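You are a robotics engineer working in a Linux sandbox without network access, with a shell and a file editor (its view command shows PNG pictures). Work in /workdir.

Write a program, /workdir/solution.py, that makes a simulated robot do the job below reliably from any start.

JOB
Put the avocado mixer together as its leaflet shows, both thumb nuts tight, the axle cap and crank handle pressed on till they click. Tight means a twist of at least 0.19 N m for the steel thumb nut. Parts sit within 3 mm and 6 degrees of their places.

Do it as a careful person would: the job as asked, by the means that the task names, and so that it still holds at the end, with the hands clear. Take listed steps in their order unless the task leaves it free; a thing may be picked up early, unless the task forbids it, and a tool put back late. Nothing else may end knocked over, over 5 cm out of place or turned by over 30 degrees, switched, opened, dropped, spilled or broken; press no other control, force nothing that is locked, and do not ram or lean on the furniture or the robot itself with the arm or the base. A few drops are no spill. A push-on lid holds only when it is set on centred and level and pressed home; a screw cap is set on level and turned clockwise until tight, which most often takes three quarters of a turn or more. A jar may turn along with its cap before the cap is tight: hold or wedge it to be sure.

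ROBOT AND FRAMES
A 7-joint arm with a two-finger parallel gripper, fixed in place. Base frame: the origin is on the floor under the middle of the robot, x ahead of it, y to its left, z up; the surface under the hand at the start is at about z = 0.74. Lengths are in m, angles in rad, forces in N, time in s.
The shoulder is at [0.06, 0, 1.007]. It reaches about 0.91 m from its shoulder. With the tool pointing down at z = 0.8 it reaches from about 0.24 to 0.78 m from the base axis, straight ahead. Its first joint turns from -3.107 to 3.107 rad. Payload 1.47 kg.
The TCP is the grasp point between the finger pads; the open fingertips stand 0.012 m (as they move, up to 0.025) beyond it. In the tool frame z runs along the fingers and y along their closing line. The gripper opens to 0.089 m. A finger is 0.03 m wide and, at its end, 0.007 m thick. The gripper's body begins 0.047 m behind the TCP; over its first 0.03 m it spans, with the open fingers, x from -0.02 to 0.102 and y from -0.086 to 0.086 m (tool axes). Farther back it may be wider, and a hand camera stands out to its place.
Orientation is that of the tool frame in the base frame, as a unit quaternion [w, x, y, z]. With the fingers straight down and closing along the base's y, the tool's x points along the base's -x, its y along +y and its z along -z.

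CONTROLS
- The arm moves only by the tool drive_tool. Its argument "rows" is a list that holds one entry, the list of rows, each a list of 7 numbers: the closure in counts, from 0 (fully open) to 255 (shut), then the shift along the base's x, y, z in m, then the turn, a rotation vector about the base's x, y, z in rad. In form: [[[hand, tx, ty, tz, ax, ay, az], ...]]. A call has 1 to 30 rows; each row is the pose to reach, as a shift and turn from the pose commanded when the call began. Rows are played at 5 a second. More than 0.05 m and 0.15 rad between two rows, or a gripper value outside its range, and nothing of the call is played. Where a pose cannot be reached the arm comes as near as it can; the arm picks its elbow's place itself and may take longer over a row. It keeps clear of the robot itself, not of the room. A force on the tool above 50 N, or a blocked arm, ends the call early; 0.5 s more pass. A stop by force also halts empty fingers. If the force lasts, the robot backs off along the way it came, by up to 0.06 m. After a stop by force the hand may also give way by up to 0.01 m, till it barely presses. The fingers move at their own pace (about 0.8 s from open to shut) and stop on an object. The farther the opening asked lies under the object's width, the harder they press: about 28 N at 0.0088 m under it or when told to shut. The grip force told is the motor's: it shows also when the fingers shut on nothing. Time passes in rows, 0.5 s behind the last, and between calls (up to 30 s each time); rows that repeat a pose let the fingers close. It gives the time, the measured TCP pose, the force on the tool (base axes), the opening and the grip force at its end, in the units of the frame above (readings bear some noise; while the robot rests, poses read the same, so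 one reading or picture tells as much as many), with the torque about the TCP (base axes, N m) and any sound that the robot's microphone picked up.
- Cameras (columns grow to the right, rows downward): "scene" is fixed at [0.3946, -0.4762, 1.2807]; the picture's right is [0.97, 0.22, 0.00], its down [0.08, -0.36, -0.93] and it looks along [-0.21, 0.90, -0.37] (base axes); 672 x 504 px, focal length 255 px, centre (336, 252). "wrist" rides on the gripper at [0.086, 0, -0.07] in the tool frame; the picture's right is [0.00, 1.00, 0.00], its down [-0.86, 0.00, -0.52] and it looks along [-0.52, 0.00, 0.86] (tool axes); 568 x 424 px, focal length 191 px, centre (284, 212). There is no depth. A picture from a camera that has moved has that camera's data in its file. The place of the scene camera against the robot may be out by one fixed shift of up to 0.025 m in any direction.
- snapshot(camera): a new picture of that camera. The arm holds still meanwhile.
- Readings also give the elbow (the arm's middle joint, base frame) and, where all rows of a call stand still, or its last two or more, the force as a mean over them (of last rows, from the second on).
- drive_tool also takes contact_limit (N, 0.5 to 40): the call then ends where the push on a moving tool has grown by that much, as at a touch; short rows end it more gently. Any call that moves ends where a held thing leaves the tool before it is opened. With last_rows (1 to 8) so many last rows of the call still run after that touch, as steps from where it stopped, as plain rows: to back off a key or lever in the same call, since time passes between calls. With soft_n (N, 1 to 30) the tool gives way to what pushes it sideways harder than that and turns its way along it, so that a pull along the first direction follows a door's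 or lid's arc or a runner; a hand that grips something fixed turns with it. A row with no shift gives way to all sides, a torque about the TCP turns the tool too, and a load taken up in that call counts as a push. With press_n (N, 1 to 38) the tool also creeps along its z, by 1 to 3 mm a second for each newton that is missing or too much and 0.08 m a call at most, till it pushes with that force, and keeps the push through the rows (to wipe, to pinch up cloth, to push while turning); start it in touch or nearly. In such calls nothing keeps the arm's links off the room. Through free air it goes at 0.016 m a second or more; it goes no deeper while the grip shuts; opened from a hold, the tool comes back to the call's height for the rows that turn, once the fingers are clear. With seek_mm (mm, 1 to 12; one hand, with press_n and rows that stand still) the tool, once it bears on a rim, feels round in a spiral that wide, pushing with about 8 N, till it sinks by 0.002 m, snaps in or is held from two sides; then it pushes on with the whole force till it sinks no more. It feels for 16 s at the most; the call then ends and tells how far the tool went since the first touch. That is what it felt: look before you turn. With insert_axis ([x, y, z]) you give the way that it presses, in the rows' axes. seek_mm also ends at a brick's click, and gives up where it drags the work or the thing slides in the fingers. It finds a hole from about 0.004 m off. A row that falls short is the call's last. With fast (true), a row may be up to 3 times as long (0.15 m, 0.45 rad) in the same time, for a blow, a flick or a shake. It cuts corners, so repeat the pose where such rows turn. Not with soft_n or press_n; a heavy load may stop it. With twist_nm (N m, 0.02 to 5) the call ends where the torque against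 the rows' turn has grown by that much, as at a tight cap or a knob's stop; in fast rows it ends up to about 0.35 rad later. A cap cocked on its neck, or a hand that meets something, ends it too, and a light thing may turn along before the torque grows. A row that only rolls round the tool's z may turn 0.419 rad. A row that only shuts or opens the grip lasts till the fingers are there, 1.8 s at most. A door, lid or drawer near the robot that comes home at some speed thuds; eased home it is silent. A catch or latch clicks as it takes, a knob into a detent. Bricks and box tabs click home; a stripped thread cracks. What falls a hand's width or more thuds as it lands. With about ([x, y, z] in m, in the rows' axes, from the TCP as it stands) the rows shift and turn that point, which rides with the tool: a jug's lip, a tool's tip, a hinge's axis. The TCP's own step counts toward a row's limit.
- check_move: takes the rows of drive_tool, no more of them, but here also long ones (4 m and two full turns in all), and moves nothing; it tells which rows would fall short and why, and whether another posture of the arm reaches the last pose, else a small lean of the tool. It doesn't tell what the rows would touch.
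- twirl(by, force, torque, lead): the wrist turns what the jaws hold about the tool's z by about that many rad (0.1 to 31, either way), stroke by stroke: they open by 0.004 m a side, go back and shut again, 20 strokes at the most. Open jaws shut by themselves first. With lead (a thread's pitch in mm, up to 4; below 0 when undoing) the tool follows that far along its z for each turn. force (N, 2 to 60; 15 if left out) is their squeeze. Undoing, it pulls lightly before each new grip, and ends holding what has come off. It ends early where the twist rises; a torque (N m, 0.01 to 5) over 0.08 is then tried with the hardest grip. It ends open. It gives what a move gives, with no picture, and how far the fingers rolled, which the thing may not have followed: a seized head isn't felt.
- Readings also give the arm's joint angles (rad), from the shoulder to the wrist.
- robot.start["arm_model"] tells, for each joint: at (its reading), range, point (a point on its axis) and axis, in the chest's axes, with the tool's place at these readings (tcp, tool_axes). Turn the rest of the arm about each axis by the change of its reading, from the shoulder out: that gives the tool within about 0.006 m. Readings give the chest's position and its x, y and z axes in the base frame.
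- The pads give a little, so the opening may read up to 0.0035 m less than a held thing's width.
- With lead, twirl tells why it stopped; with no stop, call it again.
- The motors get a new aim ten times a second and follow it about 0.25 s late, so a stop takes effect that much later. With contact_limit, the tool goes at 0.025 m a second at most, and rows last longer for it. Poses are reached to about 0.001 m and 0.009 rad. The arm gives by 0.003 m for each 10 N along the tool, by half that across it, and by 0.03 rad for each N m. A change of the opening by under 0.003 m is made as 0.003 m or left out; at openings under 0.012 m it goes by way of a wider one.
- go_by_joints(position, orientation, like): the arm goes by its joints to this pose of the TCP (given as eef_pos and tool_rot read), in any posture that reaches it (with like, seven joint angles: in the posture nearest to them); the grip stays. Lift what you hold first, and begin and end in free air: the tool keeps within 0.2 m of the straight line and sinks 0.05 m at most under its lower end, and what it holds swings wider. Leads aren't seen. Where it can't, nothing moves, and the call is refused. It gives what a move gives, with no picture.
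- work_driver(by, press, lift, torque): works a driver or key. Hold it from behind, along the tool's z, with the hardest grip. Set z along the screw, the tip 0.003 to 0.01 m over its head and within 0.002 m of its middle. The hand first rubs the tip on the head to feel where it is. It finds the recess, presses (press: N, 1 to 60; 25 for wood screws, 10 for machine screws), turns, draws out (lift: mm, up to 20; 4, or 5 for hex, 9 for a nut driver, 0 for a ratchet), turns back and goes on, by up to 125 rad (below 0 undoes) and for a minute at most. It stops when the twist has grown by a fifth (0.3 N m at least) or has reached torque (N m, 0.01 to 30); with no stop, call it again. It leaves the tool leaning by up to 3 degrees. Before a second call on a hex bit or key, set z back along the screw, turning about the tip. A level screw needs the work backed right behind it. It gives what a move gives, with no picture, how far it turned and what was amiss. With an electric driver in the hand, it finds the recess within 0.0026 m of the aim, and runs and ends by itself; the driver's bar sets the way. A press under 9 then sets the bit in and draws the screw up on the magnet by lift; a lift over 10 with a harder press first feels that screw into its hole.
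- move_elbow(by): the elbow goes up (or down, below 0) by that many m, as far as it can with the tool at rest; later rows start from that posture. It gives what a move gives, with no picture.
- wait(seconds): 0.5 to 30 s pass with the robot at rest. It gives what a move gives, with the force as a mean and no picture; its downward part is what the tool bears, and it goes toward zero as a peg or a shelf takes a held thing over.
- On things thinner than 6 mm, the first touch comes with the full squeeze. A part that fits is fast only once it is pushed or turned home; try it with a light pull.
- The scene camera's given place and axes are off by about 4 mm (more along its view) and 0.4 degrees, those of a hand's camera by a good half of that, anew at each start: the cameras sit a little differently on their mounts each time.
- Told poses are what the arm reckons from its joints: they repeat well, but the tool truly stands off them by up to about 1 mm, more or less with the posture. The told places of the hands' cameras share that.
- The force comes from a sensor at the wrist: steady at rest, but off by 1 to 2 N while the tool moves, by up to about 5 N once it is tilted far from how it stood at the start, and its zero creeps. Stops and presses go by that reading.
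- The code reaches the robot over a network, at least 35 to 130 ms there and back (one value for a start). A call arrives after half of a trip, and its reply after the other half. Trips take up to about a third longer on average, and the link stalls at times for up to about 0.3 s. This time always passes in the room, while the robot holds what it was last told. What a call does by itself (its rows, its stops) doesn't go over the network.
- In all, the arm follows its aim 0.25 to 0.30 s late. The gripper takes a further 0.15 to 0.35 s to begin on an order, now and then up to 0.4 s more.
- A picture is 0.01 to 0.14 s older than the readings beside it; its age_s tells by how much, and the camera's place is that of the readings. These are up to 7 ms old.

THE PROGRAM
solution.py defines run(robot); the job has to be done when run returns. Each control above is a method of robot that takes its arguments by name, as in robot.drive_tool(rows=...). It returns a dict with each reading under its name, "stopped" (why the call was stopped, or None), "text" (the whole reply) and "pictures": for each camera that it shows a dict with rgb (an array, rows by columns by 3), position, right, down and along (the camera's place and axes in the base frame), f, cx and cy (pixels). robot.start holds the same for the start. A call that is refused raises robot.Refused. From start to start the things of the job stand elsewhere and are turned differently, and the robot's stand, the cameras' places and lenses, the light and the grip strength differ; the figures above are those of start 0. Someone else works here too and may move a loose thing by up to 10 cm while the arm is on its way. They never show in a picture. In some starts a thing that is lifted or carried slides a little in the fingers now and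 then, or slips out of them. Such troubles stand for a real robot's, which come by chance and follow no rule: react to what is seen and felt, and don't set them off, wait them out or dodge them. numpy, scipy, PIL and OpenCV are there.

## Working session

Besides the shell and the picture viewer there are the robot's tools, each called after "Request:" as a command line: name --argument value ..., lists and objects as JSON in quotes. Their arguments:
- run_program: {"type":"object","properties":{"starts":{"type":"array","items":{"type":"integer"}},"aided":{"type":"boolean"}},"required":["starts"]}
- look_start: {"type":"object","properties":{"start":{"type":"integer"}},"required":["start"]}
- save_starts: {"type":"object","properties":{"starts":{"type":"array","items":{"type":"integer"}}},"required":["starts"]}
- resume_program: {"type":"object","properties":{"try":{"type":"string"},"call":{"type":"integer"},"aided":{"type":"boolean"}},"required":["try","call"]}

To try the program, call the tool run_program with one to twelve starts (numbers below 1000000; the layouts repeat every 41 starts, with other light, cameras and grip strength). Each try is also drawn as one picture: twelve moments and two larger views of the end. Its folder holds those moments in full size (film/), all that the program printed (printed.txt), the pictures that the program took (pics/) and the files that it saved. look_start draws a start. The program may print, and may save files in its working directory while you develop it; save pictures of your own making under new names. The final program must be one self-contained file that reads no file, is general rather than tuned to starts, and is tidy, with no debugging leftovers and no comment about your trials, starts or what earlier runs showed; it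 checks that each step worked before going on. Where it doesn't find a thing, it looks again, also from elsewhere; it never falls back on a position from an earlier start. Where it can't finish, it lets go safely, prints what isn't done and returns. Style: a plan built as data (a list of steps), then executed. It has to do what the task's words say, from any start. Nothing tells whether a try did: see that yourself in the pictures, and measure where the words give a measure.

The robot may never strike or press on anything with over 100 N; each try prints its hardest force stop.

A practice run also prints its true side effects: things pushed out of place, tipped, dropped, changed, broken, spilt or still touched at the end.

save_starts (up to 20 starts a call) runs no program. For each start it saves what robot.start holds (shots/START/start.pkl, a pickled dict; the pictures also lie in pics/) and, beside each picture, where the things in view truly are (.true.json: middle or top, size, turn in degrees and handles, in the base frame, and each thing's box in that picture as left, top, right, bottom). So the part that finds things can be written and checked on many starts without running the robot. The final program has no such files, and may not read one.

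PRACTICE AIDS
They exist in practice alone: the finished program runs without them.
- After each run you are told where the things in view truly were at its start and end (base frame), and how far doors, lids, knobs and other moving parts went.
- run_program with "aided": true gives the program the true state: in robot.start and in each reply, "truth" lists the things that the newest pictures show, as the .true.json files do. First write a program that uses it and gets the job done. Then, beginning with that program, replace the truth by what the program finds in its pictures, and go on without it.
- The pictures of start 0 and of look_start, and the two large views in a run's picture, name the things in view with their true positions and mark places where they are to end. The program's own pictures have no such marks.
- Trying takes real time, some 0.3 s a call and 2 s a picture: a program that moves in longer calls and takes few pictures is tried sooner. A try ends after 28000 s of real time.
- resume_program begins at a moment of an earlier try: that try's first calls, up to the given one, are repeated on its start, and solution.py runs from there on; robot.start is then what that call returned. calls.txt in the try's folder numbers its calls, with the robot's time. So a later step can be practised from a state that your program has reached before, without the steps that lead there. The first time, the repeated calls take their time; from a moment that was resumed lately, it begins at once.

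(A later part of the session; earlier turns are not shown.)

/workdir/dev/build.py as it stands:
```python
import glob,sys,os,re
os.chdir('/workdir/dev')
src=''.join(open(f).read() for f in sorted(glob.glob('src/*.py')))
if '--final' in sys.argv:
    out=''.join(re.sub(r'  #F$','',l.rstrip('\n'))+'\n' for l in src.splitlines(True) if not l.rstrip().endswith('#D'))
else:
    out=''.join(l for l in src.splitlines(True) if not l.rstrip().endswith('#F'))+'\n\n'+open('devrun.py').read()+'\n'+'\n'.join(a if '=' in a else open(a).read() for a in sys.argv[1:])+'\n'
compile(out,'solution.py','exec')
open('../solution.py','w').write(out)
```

Request:
run_program --starts '[150,151,152,153,154,155,156,157,158,159,160,161]'

```text
start 150: the program ran to its end; ended at 1428 s after 832 calls; force stops 0; side effects: none; picture: runs/060_start150/film.png
truly, at the start (base frame, m): mixer stand middle [0.597, 0.363, 0.831], turned -143.0 degrees; mixer bowl middle [0.416, 0.507, 0.778], turned 38.0 degrees; splash guard middle [0.708, 0.101, 0.751], turned -40.0 degrees; mashing paddle middle [0.238, 0.414, 0.82], turned -46.0 degrees; gear deck middle [0.467, 0.194, 0.761], turned -44.0 degrees; top plate middle [0.415, 0.141, 0.758], turned -44.0 degrees; short axle middle [0.562, 0.065, 0.772], turned -35.0 degrees; crank axle middle [0.602, 0.037, 0.791], turned -35.0 degrees; brass bushing middle [0.572, -0.018, 0.749], turned 13.0 degrees; small gear middle [0.311, 0.148, 0.75], turned 127.0 degrees; double gear middle [0.347, 0.403, 0.758], turned 106.0 degrees; drive gear middle [0.139, 0.32, 0.758], turned -104.0 degrees; spacer sleeve middle [0.64, -0.007, 0.759], turned -93.0 degrees; spacer sleeve middle [0.601, 0.164, 0.759], turned 149.0 degrees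; crank arm middle [0.212, 0.252, 0.755], turned -56.0 degrees; steel thumb nut middle [0.677, 0.256, 0.747], turned -19.0 degrees
truly, at the end (base frame, m): mixer stand middle [0.523, 0.337, 0.831], turned 172.0 degrees; mixer bowl middle [0.524, 0.338, 0.788], turned 2.0 degrees; splash guard middle [0.524, 0.338, 0.831], turned -11.0 degrees; gear deck middle [0.524, 0.338, 0.858], turned 172.0 degrees; top plate middle [0.524, 0.338, 0.905], turned 172.0 degrees; small gear middle [0.524, 0.338, 0.882], turned 51.0 degrees; double gear middle [0.492, 0.343, 0.882], turned 128.0 degrees; drive gear middle [0.46, 0.347, 0.882], turned -133.0 degrees; spacer sleeve middle [0.425, 0.352, 0.883], turned -72.0 degrees; spacer sleeve middle [0.622, 0.323, 0.883], turned 156.0 degrees; crank arm middle [0.487, 0.343, 0.928], turned -7.0 degrees; steel thumb nut middle [0.622, 0.323, 0.914], turned 94.0 degrees; steel thumb nut middle [0.424, 0.352, 0.914], turned 176.0 degrees; crank handle middle [0.514, 0.339, 0.952], turned 156.0 degrees; peg board middle [0.242, 0.37, 0.754], turned -46.0 degrees; plate rest middle [0.44, 0.167, 0.747], turned -44.0 degrees
Trouble with the splash guard: it slipped out of the fingers.
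Trouble with the top plate: the fingers did not close on it as they should.
The mixer is put together.

start 151: the program ran to its end; ended at 1202 s after 718 calls; force stops 0; side effects: none; picture: runs/060_start151/film.png
truly, at the start (base frame, m): mixer stand middle [0.491, 0.448, 0.831], turned -42.0 degrees; mixer bowl middle [0.385, 0.703, 0.778], turned 61.0 degrees; splash guard middle [0.654, 0.312, 0.751], turned -48.0 degrees; mashing paddle middle [0.22, 0.583, 0.82], turned -45.0 degrees; gear deck middle [0.422, 0.354, 0.761], turned -42.0 degrees; top plate middle [0.372, 0.299, 0.758], turned -42.0 degrees; short axle middle [0.556, 0.262, 0.772], turned -46.0 degrees; crank axle middle [0.59, 0.228, 0.791], turned -46.0 degrees; brass bushing middle [0.534, 0.119, 0.749], turned 27.0 degrees; small gear middle [0.178, 0.456, 0.75], turned -29.0 degrees; double gear middle [0.08, 0.549, 0.758], turned 42.0 degrees; drive gear middle [0.128, 0.494, 0.758], turned 86.0 degrees; spacer sleeve middle [0.733, 0.359, 0.759], turned 133.0 degrees; spacer sleeve middle [0.825, 0.241, 0.759], turned 158.0 degrees; crank arm middle [0.221, 0.392, 0.755], turned 16.0 degrees; steel thumb nut middle [0.459, 0.172, 0.747], turned 76.0 degrees
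truly, at the end (base frame, m): mixer stand middle [0.49, 0.448, 0.831], turned -41.0 degrees; mixer bowl middle [0.489, 0.448, 0.788], turned -101.0 degrees; splash guard middle [0.489, 0.448, 0.831], turned -29.0 degrees; mashing paddle middle [0.49, 0.448, 0.824], turned -43.0 degrees; gear deck middle [0.489, 0.448, 0.858], turned -41.0 degrees; top plate middle [0.489, 0.448, 0.905], turned -41.0 degrees; double gear middle [0.513, 0.427, 0.882], turned -59.0 degrees; drive gear middle [0.537, 0.406, 0.882], turned 21.0 degrees; spacer sleeve middle [0.414, 0.515, 0.883], turned -168.0 degrees; crank arm middle [0.515, 0.423, 0.928], turned 142.0 degrees; steel thumb nut middle [0.415, 0.514, 0.914], turned 81.0 degrees; steel thumb nut middle [0.565, 0.382, 0.914], turned 26.0 degrees; axle cap middle [0.536, 0.407, 0.943], turned 56.0 degrees; crank handle middle [0.494, 0.439, 0.952], turned -54.0 degrees; plate rest middle [0.396, 0.326, 0.747], turned -42.0 degrees; axle holder middle [0.572, 0.245, 0.748], turned -45.0 degrees
Trouble with the bushing: it has been moved.
The mixer is put together.

start 152: the program ran to its end; ended at 2565 s after 1143 calls; force stops 0; side effects: none; picture: runs/060_start152/film.png
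truly, at the start (base frame, m): mixer stand middle [0.573, -0.127, 0.831], turned -96.0 degrees; mixer bowl middle [0.687, 0.09, 0.778], turned -23.0 degrees; splash guard middle [0.561, -0.332, 0.751], turned -93.0 degrees; mashing paddle middle [0.418, 0.157, 0.82], turned -90.0 degrees; gear deck middle [0.43, -0.145, 0.761], turned 100.0 degrees; top plate middle [0.373, -0.12, 0.758], turned -80.0 degrees; short axle middle [0.415, -0.319, 0.772], turned -98.0 degrees; crank axle middle [0.408, -0.367, 0.791], turned -98.0 degrees; brass bushing middle [0.537, -0.433, 0.749], turned -3.0 degrees; small gear middle [0.285, -0.048, 0.75], turned -78.0 degrees; double gear middle [0.285, 0.131, 0.758], turned -166.0 degrees; drive gear middle [0.408, 0.044, 0.768], turned -70.0 degrees; spacer sleeve middle [0.584, -0.444, 0.759], turned -164.0 degrees; spacer sleeve middle [0.482, -0.448, 0.759], turned -108.0 degrees; crank arm middle [0.554, 0.07, 0.755], turned -45.0 degrees; steel thumb nut middle [0.36, -0.474, 0.747], turned -82.0 degrees
truly, at the end (base frame, m): mixer stand middle [0.573, -0.127, 0.831], turned -96.0 degrees; mixer bowl middle [0.574, -0.127, 0.788], turned -103.0 degrees; splash guard middle [0.573, -0.126, 0.831], turned -88.0 degrees; mashing paddle middle [0.573, -0.127, 0.824], turned -94.0 degrees; gear deck middle [0.574, -0.127, 0.858], turned -96.0 degrees; top plate middle [0.373, -0.127, 0.758], turned -79.0 degrees; short axle middle [0.57, -0.159, 0.88], turned -56.0 degrees; crank axle middle [0.579, -0.085, 0.868], turned 74.0 degrees; brass bushing middle [0.573, -0.127, 0.863], turned -9.0 degrees; small gear middle [0.573, -0.127, 0.882], turned -34.0 degrees; double gear middle [0.57, -0.159, 0.882], turned -111.0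 degrees; drive gear middle [0.93, -0.238, 0.756], turned -106.0 degrees; spacer sleeve middle [0.584, -0.444, 0.759], turned -164.0 degrees; spacer sleeve middle [0.482, -0.448, 0.759], turned -108.0 degrees; crank arm middle [0.554, 0.07, 0.755], turned -45.0 degrees; steel thumb nut middle [0.36, -0.474, 0.747], turned -82.0 degrees
Trouble with the splash guard: it slipped out of the fingers.
Trouble with the drive gear: it slipped out of the fingers.
Trouble with the drive gear: it is nowhere to be seen.
Trouble with the drive gear: it is nowhere to be seen.
Trouble with the drive gear: the arm was stopped in row 7: the held thing left the tool; the commanded pose is now the measured one.
Trouble with the drive gear: it is nowhere to be seen.
Trouble with the drive gear: it is nowhere to be seen.
Trouble with the drive gear: it is nowhere to be seen.
Trouble with the drive gear: it is nowhere to be seen.
Trouble with the drive gear: it is nowhere to be seen.
Trouble with the drive gear: it is nowhere to be seen.
Trouble with the drive gear: it is nowhere to be seen.
Trouble with the drive gear: it is nowhere to be seen.
Stopped at the drive gear: it is nowhere to be seen. Not fitted: drive gear, first sleeve, second sleeve, top plate, first nut, second nut, crank arm, handle, cap.

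start 153: the program ran to its end; ended at 1187 s after 680 calls; force stops 0; side effects: none; picture: runs/060_start153/film.png
truly, at the start (base frame, m): mixer stand middle [0.553, 0.487, 0.831], turned -162.0 degrees; mixer bowl middle [0.39, 0.657, 0.778], turned -99.0 degrees; splash guard middle [0.637, 0.212, 0.751], turned -47.0 degrees; mashing paddle middle [0.22, 0.513, 0.82], turned -45.0 degrees; gear deck middle [0.423, 0.296, 0.761], turned -45.0 degrees; top plate middle [0.37, 0.243, 0.758], turned -45.0 degrees; short axle middle [0.52, 0.146, 0.772], turned -47.0 degrees; crank axle middle [0.553, 0.111, 0.791], turned -47.0 degrees; brass bushing middle [0.532, 0.033, 0.749], turned 17.0 degrees; small gear middle [0.274, 0.358, 0.75], turned 137.0 degrees; double gear middle [0.288, 0.417, 0.768], turned -93.0 degrees; drive gear middle [0.269, 0.586, 0.758], turned 44.0 degrees; spacer sleeve middle [0.593, 0.311, 0.759], turned -62.0 degrees; spacer sleeve middle [0.726, 0.078, 0.759], turned 59.0 degrees; crank arm middle [0.168, 0.345, 0.755], turned -85.0 degrees; steel thumb nut middle [0.468, 0.093, 0.747], turned -159.0 degrees
truly, at the end (base frame, m): mixer stand middle [0.484, 0.403, 0.831], turned 158.0 degrees; mixer bowl middle [0.484, 0.402, 0.788], turned 146.0 degrees; splash guard middle [0.485, 0.402, 0.831], turned -21.0 degrees; mashing paddle middle [0.484, 0.402, 0.824], turned -24.0 degrees; gear deck middle [0.484, 0.403, 0.858], turned -22.0 degrees; top plate middle [0.483, 0.403, 0.905], turned -23.0 degrees; spacer sleeve middle [0.392, 0.441, 0.883], turned 23.0 degrees; steel thumb nut middle [0.392, 0.441, 0.914], turned 111.0 degrees; crank handle middle [0.492, 0.4, 0.951], turned 158.0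 degrees; plate rest middle [0.396, 0.269, 0.747], turned -45.0 degrees; axle holder middle [0.537, 0.129, 0.748], turned -47.0 degrees; peg board middle [0.224, 0.468, 0.754], turned -45.0 degrees
The mixer is put together.

start 154: the program ran to its end; ended at 1403 s after 801 calls; force stops 0; side effects: none; picture: runs/060_start154/film.png
truly, at the start (base frame, m): mixer stand middle [0.476, 0.45, 0.831], turned 55.0 degrees; mixer bowl middle [0.357, 0.588, 0.778], turned 54.0 degrees; splash guard middle [0.577, 0.307, 0.751], turned -32.0 degrees; mashing paddle middle [0.138, 0.512, 0.82], turned -47.0 degrees; gear deck middle [0.365, 0.324, 0.761], turned -45.0 degrees; top plate middle [0.313, 0.272, 0.758], turned -45.0 degrees; short axle middle [0.456, 0.188, 0.772], turned -28.0 degrees; crank axle middle [0.499, 0.166, 0.791], turned -28.0 degrees; brass bushing middle [0.527, -0.051, 0.749], turned -2.0 degrees; small gear middle [0.021, 0.418, 0.75], turned 180.0 degrees; double gear middle [0.25, 0.211, 0.758], turned 25.0 degrees; drive gear middle [0.345, 0.123, 0.758], turned -86.0 degrees; spacer sleeve middle [0.412, 0.107, 0.759], turned 145.0 degrees; spacer sleeve middle [0.584, 0.047, 0.759], turned 91.0 degrees; crank arm middle [-0.012, 0.513, 0.755], turned -154.0 degrees; steel thumb nut middle [0.693, 0.14, 0.747], turned -81.0 degrees
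truly, at the end (base frame, m): mixer stand middle [0.455, 0.445, 0.831], turned -9.0 degrees; mixer bowl middle [0.455, 0.445, 0.788], turned 3.0 degrees; splash guard middle [0.455, 0.445, 0.831], turned 9.0 degrees; gear deck middle [0.455, 0.444, 0.858], turned 171.0 degrees; top plate middle [0.455, 0.445, 0.905], turned 171.0 degrees; double gear middle [0.423, 0.45, 0.882], turned 16.0 degrees; drive gear middle [0.392, 0.454, 0.882], turned -9.0 degrees; crank arm middle [0.418, 0.449, 0.928], turned -11.0 degrees; steel thumb nut middle [0.356, 0.46, 0.914], turned -89.0 degrees; steel thumb nut middle [0.553, 0.429, 0.914], turned 169.0 degrees; axle cap middle [0.393, 0.454, 0.943], turned -112.0 degrees; crank handle middle [0.445, 0.444, 0.952], turned -30.0 degrees; plate rest middle [0.339, 0.297, 0.747], turned -45.0 degrees; peg board middle [0.141, 0.467, 0.754], turned -47.0 degrees; axle holder middle [0.477, 0.177, 0.748], turned -27.0 degrees
The mixer is put together.

start 155: the program ran to its end; ended at 1194 s after 697 calls; force stops 0; side effects: none; picture: runs/060_start155/film.png
truly, at the start (base frame, m): mixer stand middle [0.455, 0.484, 0.831], turned -48.0 degrees; mixer bowl middle [0.456, 0.775, 0.778], turned 15.0 degrees; splash guard middle [0.657, 0.364, 0.751], turned 42.0 degrees; mashing paddle middle [0.189, 0.669, 0.82], turned -41.0 degrees; gear deck middle [0.395, 0.381, 0.761], turned -46.0 degrees; top plate middle [0.342, 0.33, 0.758], turned -46.0 degrees; short axle middle [0.565, 0.278, 0.772], turned -44.0 degrees; crank axle middle [0.599, 0.244, 0.791], turned -44.0 degrees; brass bushing middle [0.325, 0.254, 0.749], turned 105.0 degrees; small gear middle [0.262, 0.322, 0.75],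 turned 140.0 degrees; double gear middle [0.509, 0.658, 0.758], turned -134.0 degrees; drive gear middle [0.04, 0.573, 0.758], turned 5.0 degrees; spacer sleeve middle [0.514, 0.236, 0.759], turned 155.0 degrees; spacer sleeve middle [0.734, 0.283, 0.759], turned 37.0 degrees; crank arm middle [0.233, 0.45, 0.755], turned 32.0 degrees; steel thumb nut middle [0.797, 0.287, 0.747], turned -139.0 degrees
truly, at the end (base frame, m): mixer stand middle [0.455, 0.484, 0.831], turned -48.0 degrees; mixer bowl middle [0.455, 0.485, 0.788], turned 21.0 degrees; splash guard middle [0.454, 0.485, 0.831], turned 60.0 degrees; gear deck middle [0.455, 0.484, 0.858], turned -48.0 degrees; top plate middle [0.455, 0.484, 0.905], turned -48.0 degrees; double gear middle [0.476, 0.461, 0.882], turned -150.0 degrees; drive gear middle [0.498, 0.437, 0.882], turned -47.0 degrees; crank arm middle [0.478, 0.456, 0.928], turned 136.0 degrees; crank handle middle [0.458, 0.474, 0.952], turned 134.0 degrees; plate rest middle [0.368, 0.355, 0.747], turned -46.0 degrees; axle holder middle [0.582, 0.261, 0.748], turned -44.0 degrees
The mixer is put together.

start 156: the program ran to its end; ended at 1245 s after 730 calls; force stops 1, the hardest at 50 N; side effects: none; picture: runs/060_start156/film.png
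truly, at the start (base frame, m): mixer stand middle [0.536, 0.423, 0.831], turned -42.0 degrees; mixer bowl middle [0.438, 0.618, 0.778], turned -56.0 degrees; splash guard middle [0.717, 0.28, 0.751], turned -39.0 degrees; mashing paddle middle [0.255, 0.548, 0.82], turned -45.0 degrees; gear deck middle [0.461, 0.341, 0.761], turned -47.0 degrees; top plate middle [0.407, 0.29, 0.758], turned -47.0 degrees; short axle middle [0.597, 0.24, 0.772], turned -67.0 degrees; crank axle middle [0.616, 0.196, 0.791], turned -67.0 degrees; brass bushing middle [0.806, 0.225, 0.749], turned 49.0 degrees; small gear middle [0.327, 0.443, 0.76], turned 28.0 degrees; double gear middle [0.28, 0.29, 0.758], turned -33.0 degrees; drive gear middle [0.135, 0.464, 0.758], turned -27.0 degrees; spacer sleeve middle [0.348, 0.261, 0.759], turned 151.0 degrees; spacer sleeve middle [0.543, 0.104, 0.759], turned -71.0 degrees; crank arm middle [0.282, 0.669, 0.755], turned 147.0 degrees; steel thumb nut middle [0.517, 0.195, 0.747], turned 151.0 degrees
truly, at the end (base frame, m): mixer stand middle [0.518, 0.424, 0.831], turned -47.0 degrees; mixer bowl middle [0.517, 0.424, 0.788], turned 170.0 degrees; splash guard middle [0.517, 0.424, 0.831], turned -9.0 degrees; gear deck middle [0.517, 0.424, 0.858], turned -47.0 degrees; top plate middle [0.518, 0.424, 0.905], turned -47.0 degrees; spacer sleeve middle [0.449, 0.497, 0.883], turned -28.0 degrees; crank arm middle [0.541, 0.396, 0.928], turned 137.0 degrees; steel thumb nut middle [0.586, 0.351, 0.914], turned 60.0 degrees; steel thumb nut middle [0.45, 0.497, 0.914], turned 92.0 degrees; axle cap middle [0.56, 0.378, 0.943], turned -100.0 degrees; crank handle middle [0.521, 0.414, 0.952], turned -77.0 degrees; plate rest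 middle [0.433, 0.315, 0.747], turned -47.0 degrees; axle holder middle [0.606, 0.218, 0.748], turned -67.0 degrees; peg board middle [0.26, 0.504, 0.754], turned -45.0 degrees
The mixer is put together.

start 157: the program ran to its end; ended at 1186 s after 704 calls; force stops 0; side effects: none; picture: runs/060_start157/film.png
truly, at the start (base frame, m): mixer stand middle [0.503, 0.313, 0.831], turned -46.0 degrees; mixer bowl middle [0.429, 0.532, 0.778], turned -40.0 degrees; splash guard middle [0.679, 0.175, 0.751], turned -47.0 degrees; mashing paddle middle [0.233, 0.437, 0.82], turned -40.0 degrees; gear deck middle [0.436, 0.222, 0.761], turned -47.0 degrees; top plate middle [0.382, 0.171, 0.758], turned -47.0 degrees; short axle middle [0.546, 0.11, 0.772], turned -34.0 degrees; crank axle middle [0.586, 0.083, 0.791], turned -34.0 degrees; brass bushing middle [0.506, 0.057, 0.749], turned 134.0 degrees; small gear middle [0.353, 0.436, 0.75], turned -145.0 degrees; double gear middle [0.09, 0.399, 0.758], turned 158.0 degrees; drive gear middle [0.168, 0.302, 0.758], turned -68.0 degrees; spacer sleeve middle [0.663, -0.066, 0.759], turned -46.0 degrees; spacer sleeve middle [0.568, -0.023, 0.759], turned 17.0 degrees; crank arm middle [0.232, 0.22, 0.755], turned 143.0 degrees; steel thumb nut middle [0.701, 0.035, 0.747], turned -148.0 degrees
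truly, at the end (base frame, m): mixer stand middle [0.502, 0.312, 0.831], turned -46.0 degrees; mixer bowl middle [0.502, 0.313, 0.788], turned -115.0 degrees; splash guard middle [0.502, 0.312, 0.831], turned -40.0 degrees; mashing paddle middle [0.502, 0.312, 0.824], turned -44.0 degrees; gear deck middle [0.502, 0.312, 0.858], turned -46.0 degrees; top plate middle [0.502, 0.312, 0.905], turned -46.0 degrees; brass bushing middle [0.502, 0.312, 0.863], turned 163.0 degrees; small gear middle [0.502, 0.312, 0.882], turned -102.0 degrees; double gear middle [0.524, 0.289, 0.882], turned 52.0 degrees; drive gear middle [0.546, 0.266, 0.882], turned -108.0 degrees; spacer sleeve middle [0.432, 0.384, 0.883], turned 61.0 degrees; crank arm middle [0.528, 0.286, 0.928], turned 130.0 degrees; steel thumb nut middle [0.433, 0.384, 0.914], turned -131.0 degrees; axle cap middle [0.545, 0.267, 0.943], turned 148.0 degrees; crank handle middle [0.51, 0.307, 0.952], turned 121.0 degrees; plate rest middle [0.409, 0.196, 0.747], turned -47.0 degrees
Trouble with the splash guard: it slipped out of the fingers.
Trouble with the second nut: it slipped out of the fingers.
The mixer is put together.

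start 158: the program ran to its end; ended at 1343 s after 773 calls; force stops 0; side effects: none; picture: runs/060_start158/film.png
truly, at the start (base frame, m): mixer stand middle [0.106, 0.61, 0.831], turned 83.0 degrees; mixer bowl middle [-0.074, 0.617, 0.778], turned -14.0 degrees; splash guard middle [0.391, 0.545, 0.751], turned 10.0 degrees; mashing paddle middle [-0.107, 0.418, 0.82], turned 0.0 degrees; gear deck middle [0.196, 0.427, 0.761], turned 6.0 degrees; top plate middle [0.203, 0.353, 0.758], turned 6.0 degrees; short axle middle [0.392, 0.41, 0.772], turned 2.0 degrees; crank axle middle [0.44, 0.411, 0.791], turned 2.0 degrees; brass bushing middle [0.304, 0.271, 0.749], turned -70.0 degrees; small gear middle [0.117, 0.271, 0.75], turned -163.0 degrees; double gear middle [0.024, 0.301, 0.758], turned -37.0 degrees; drive gear middle [0.193, 0.272, 0.758], turned -152.0 degrees; spacer sleeve middle [0.393, 0.657, 0.759], turned -9.0 degrees; spacer sleeve middle [0.511, 0.31, 0.759], turned 27.0 degrees; crank arm middle [-0.201, 0.341, 0.755], turned 89.0 degrees; steel thumb nut middle [0.501, 0.652, 0.747], turned 145.0 degrees
truly, at the end (base frame, m): mixer stand middle [0.103, 0.567, 0.831], turned 51.0 degrees; mixer bowl middle [0.102, 0.567, 0.788], turned -39.0 degrees; splash guard middle [0.102, 0.566, 0.831], turned 36.0 degrees; mashing paddle middle [0.102, 0.567, 0.824], turned 50.0 degrees; gear deck middle [0.103, 0.567, 0.858], turned -129.0 degrees; top plate middle [0.102, 0.567, 0.905], turned -129.0 degrees; double gear middle [0.082, 0.542, 0.882], turned -30.0 degrees; drive gear middle [0.063, 0.517, 0.882], turned -128.0 degrees; crank arm middle [0.079, 0.539, 0.928], turned 53.0 degrees; steel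 thumb nut middle [0.04, 0.489, 0.914], turned 151.0 degrees; steel thumb nut middle [0.166, 0.645, 0.914], turned 50.0 degrees; axle cap middle [0.064, 0.518, 0.943], turned -9.0 degrees; crank handle middle [0.096, 0.56, 0.952], turned -24.0 degrees; plate rest middle [0.2, 0.389, 0.747], turned 6.0 degrees; peg board middle [-0.073, 0.39, 0.754], turned 0.0 degrees; axle holder middle [0.416, 0.411, 0.748], turned 1.0 degrees
Trouble with the stand: the arm was stopped in row 6: the arm was blocked (arm near the robot's body); the commanded pose is now the measured one.
The mixer is put together.

start 159: the program ran to its end; ended at 1143 s after 679 calls; force stops 0; side effects: none; picture: runs/060_start159/film.png
truly, at the start (base frame, m): mixer stand middle [0.616, -0.089, 0.831], turned -91.0 degrees; mixer bowl middle [0.571, 0.131, 0.778], turned 102.0 degrees; splash guard middle [0.557, -0.337, 0.751], turned 0.0 degrees; mashing paddle middle [0.429, 0.192, 0.82], turned -90.0 degrees; gear deck middle [0.418, -0.137, 0.761], turned -96.0 degrees; top plate middle [0.344, -0.129, 0.758], turned -96.0 degrees; short axle middle [0.428, -0.29, 0.772], turned -96.0 degrees; crank axle middle [0.423, -0.338, 0.791], turned -96.0 degrees; brass bushing middle [0.293, -0.406, 0.749], turned 151.0 degrees; small gear middle [0.347, -0.283, 0.75], turned 15.0 degrees; double gear middle [0.279, 0.173, 0.758], turned -164.0 degrees; drive gear middle [0.496, -0.012, 0.758], turned 111.0 degrees; spacer sleeve middle [0.503, -0.155, 0.759], turned -105.0 degrees; spacer sleeve middle [0.611, -0.457, 0.759], turned 150.0 degrees; crank arm middle [0.425, 0.091, 0.771], turned 13.0 degrees; steel thumb nut middle [0.503, -0.235, 0.747], turned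 6.0 degrees
truly, at the end (base frame, m): mixer stand middle [0.616, -0.089, 0.831], turned -91.0 degrees; mixer bowl middle [0.617, -0.089, 0.788], turned 31.0 degrees; splash guard middle [0.618, -0.089, 0.831], turned 14.0 degrees; mashing paddle middle [0.617, -0.088, 0.824], turned -85.0 degrees; gear deck middle [0.616, -0.088, 0.858], turned -91.0 degrees; top plate middle [0.616, -0.089, 0.905], turned -91.0 degrees; double gear middle [0.616, -0.12, 0.882], turned 91.0 degrees; drive gear middle [0.615, -0.152, 0.882], turned -31.0 degrees; spacer sleeve middle [0.618, 0.011, 0.883], turned -165.0 degrees; spacer sleeve middle [0.615, -0.189, 0.883], turned -90.0 degrees; crank arm middle [0.617, -0.125, 0.928], turned 86.0 degrees; steel thumb nut middle [0.615, -0.189, 0.914], turned -52.0 degrees; steel thumb nut middle [0.618, 0.011, 0.914], turned 87.0 degrees; axle cap middle [0.615, -0.151, 0.943], turned -8.0 degrees; crank handle middle [0.619, -0.098, 0.952], turned -122.0 degrees; plate rest middle [0.38, -0.133, 0.747], turned -96.0 degrees
The mixer is put together.

start 160: the program ran to its end; ended at 1171 s after 688 calls; force stops 0; side effects: none; picture: runs/060_start160/film.png
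truly, at the start (base frame, m): mixer stand middle [0.587, 0.341, 0.831], turned -31.0 degrees; mixer bowl middle [0.381, 0.548, 0.778], turned 30.0 degrees; splash guard middle [0.775, 0.18, 0.751], turned -45.0 degrees; mashing paddle middle [0.291, 0.442, 0.82], turned -45.0 degrees; gear deck middle [0.516, 0.22, 0.761], turned -49.0 degrees; top plate middle [0.46, 0.171, 0.758], turned -49.0 degrees; short axle middle [0.601, 0.077, 0.772], turned -45.0 degrees; crank axle middle [0.635, 0.043, 0.791], turned -45.0 degrees; brass bushing middle [0.805, 0.077, 0.749], turned -66.0 degrees; small gear middle [0.343, 0.191, 0.75], turned 59.0 degrees; double gear middle [0.176, 0.359, 0.758], turned 141.0 degrees; drive gear middle [0.254, 0.282, 0.758], turned -3.0 degrees; spacer sleeve middle [0.416, 0.1, 0.759], turned -77.0 degrees; spacer sleeve middle [0.767, -0.01, 0.759], turned 116.0 degrees; crank arm middle [0.337, 0.342, 0.765], turned 170.0 degrees; steel thumb nut middle [0.724, -0.123, 0.747], turned 171.0 degrees
truly, at the end (base frame, m): mixer stand middle [0.561, 0.333, 0.831], turned -40.0 degrees; mixer bowl middle [0.561, 0.334, 0.788], turned -37.0 degrees; splash guard middle [0.56, 0.334, 0.831], turned -32.0 degrees; gear deck middle [0.561, 0.333, 0.858], turned -40.0 degrees; top plate middle [0.561, 0.333, 0.905], turned -40.0 degrees; double gear middle [0.586, 0.313, 0.882], turned 56.0 degrees; drive gear middle [0.61, 0.292, 0.882], turned 19.0 degrees; spacer sleeve middle [0.484, 0.398, 0.883], turned -45.0 degrees; crank arm middle [0.588, 0.31, 0.928], turned 139.0 degrees; steel thumb nut middle [0.485, 0.398, 0.914], turned -97.0 degrees; steel thumb nut middle [0.637, 0.269, 0.914], turned -101.0 degrees; axle cap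 middle [0.608, 0.293, 0.943], turned -75.0 degrees; crank handle middle [0.568, 0.327, 0.951], turned -84.0 degrees; plate rest middle [0.487, 0.195, 0.747], turned -49.0 degrees; axle holder middle [0.618, 0.06, 0.748], turned -45.0 degrees; peg board middle [0.295, 0.398, 0.754], turned -45.0 degrees
Trouble with the paddle: it slipped out of the fingers.
The mixer is put together.

start 161: the program ran to its end; ended at 1367 s after 790 calls; force stops 0; side effects: none; picture: runs/060_start161/film.png
truly, at the start (base frame, m): mixer stand middle [0.539, 0.497, 0.831], turned 52.0 degrees; mixer bowl middle [0.417, 0.625, 0.778], turned 45.0 degrees; splash guard middle [0.603, 0.319, 0.751], turned 136.0 degrees; mashing paddle middle [0.22, 0.513, 0.82], turned -45.0 degrees; gear deck middle [0.427, 0.289, 0.761], turned -43.0 degrees; top plate middle [0.377, 0.235, 0.758], turned -43.0 degrees; short axle middle [0.577, 0.162, 0.772], turned -53.0 degrees; crank axle middle [0.605, 0.123, 0.791], turned -53.0 degrees; brass bushing middle [0.451, 0.096, 0.749], turned -25.0 degrees; small gear middle [0.247, 0.665, 0.75], turned -103.0 degrees; double gear middle [0.221, 0.312, 0.758], turned -33.0 degrees; drive gear middle [0.126, 0.555, 0.758], turned -124.0 degrees; spacer sleeve middle [0.847, 0.148, 0.759], turned 52.0 degrees; spacer sleeve middle [0.365, 0.153, 0.759], turned 37.0 degrees; crank arm middle [0.096, 0.441, 0.755], turned 109.0 degrees; steel thumb nut middle [0.789, 0.231, 0.747], turned 32.0 degrees
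truly, at the end (base frame, m): mixer stand middle [0.464, 0.45, 0.831], turned -27.0 degrees; mixer bowl middle [0.465, 0.449, 0.788], turned -42.0 degrees; splash guard middle [0.464, 0.45, 0.831], turned 155.0 degrees; gear deck middle [0.464, 0.45, 0.858], turned -27.0 degrees; top plate middle [0.465, 0.449, 0.905], turned -27.0 degrees; double gear middle [0.492, 0.435, 0.882], turned -75.0 degrees; drive gear middle [0.521, 0.42, 0.882], turned -145.0 degrees; crank arm middle [0.496, 0.432, 0.928], turned 156.0 degrees; steel thumb nut middle [0.375, 0.496, 0.914], turned 64.0 degrees; steel thumb nut middle [0.553, 0.404, 0.914], turned 2.0 degrees; axle cap middle [0.52, 0.421, 0.943], turned 119.0 degrees; crank handle middle [0.471, 0.443, 0.952], turned 137.0 degrees; plate rest middle [0.401, 0.262, 0.747], turned -43.0 degrees; axle holder middle [0.591, 0.142, 0.748], turned -53.0 degrees; peg board middle [0.224, 0.469, 0.754], turned -45.0 degrees
The mixer is put together.
```

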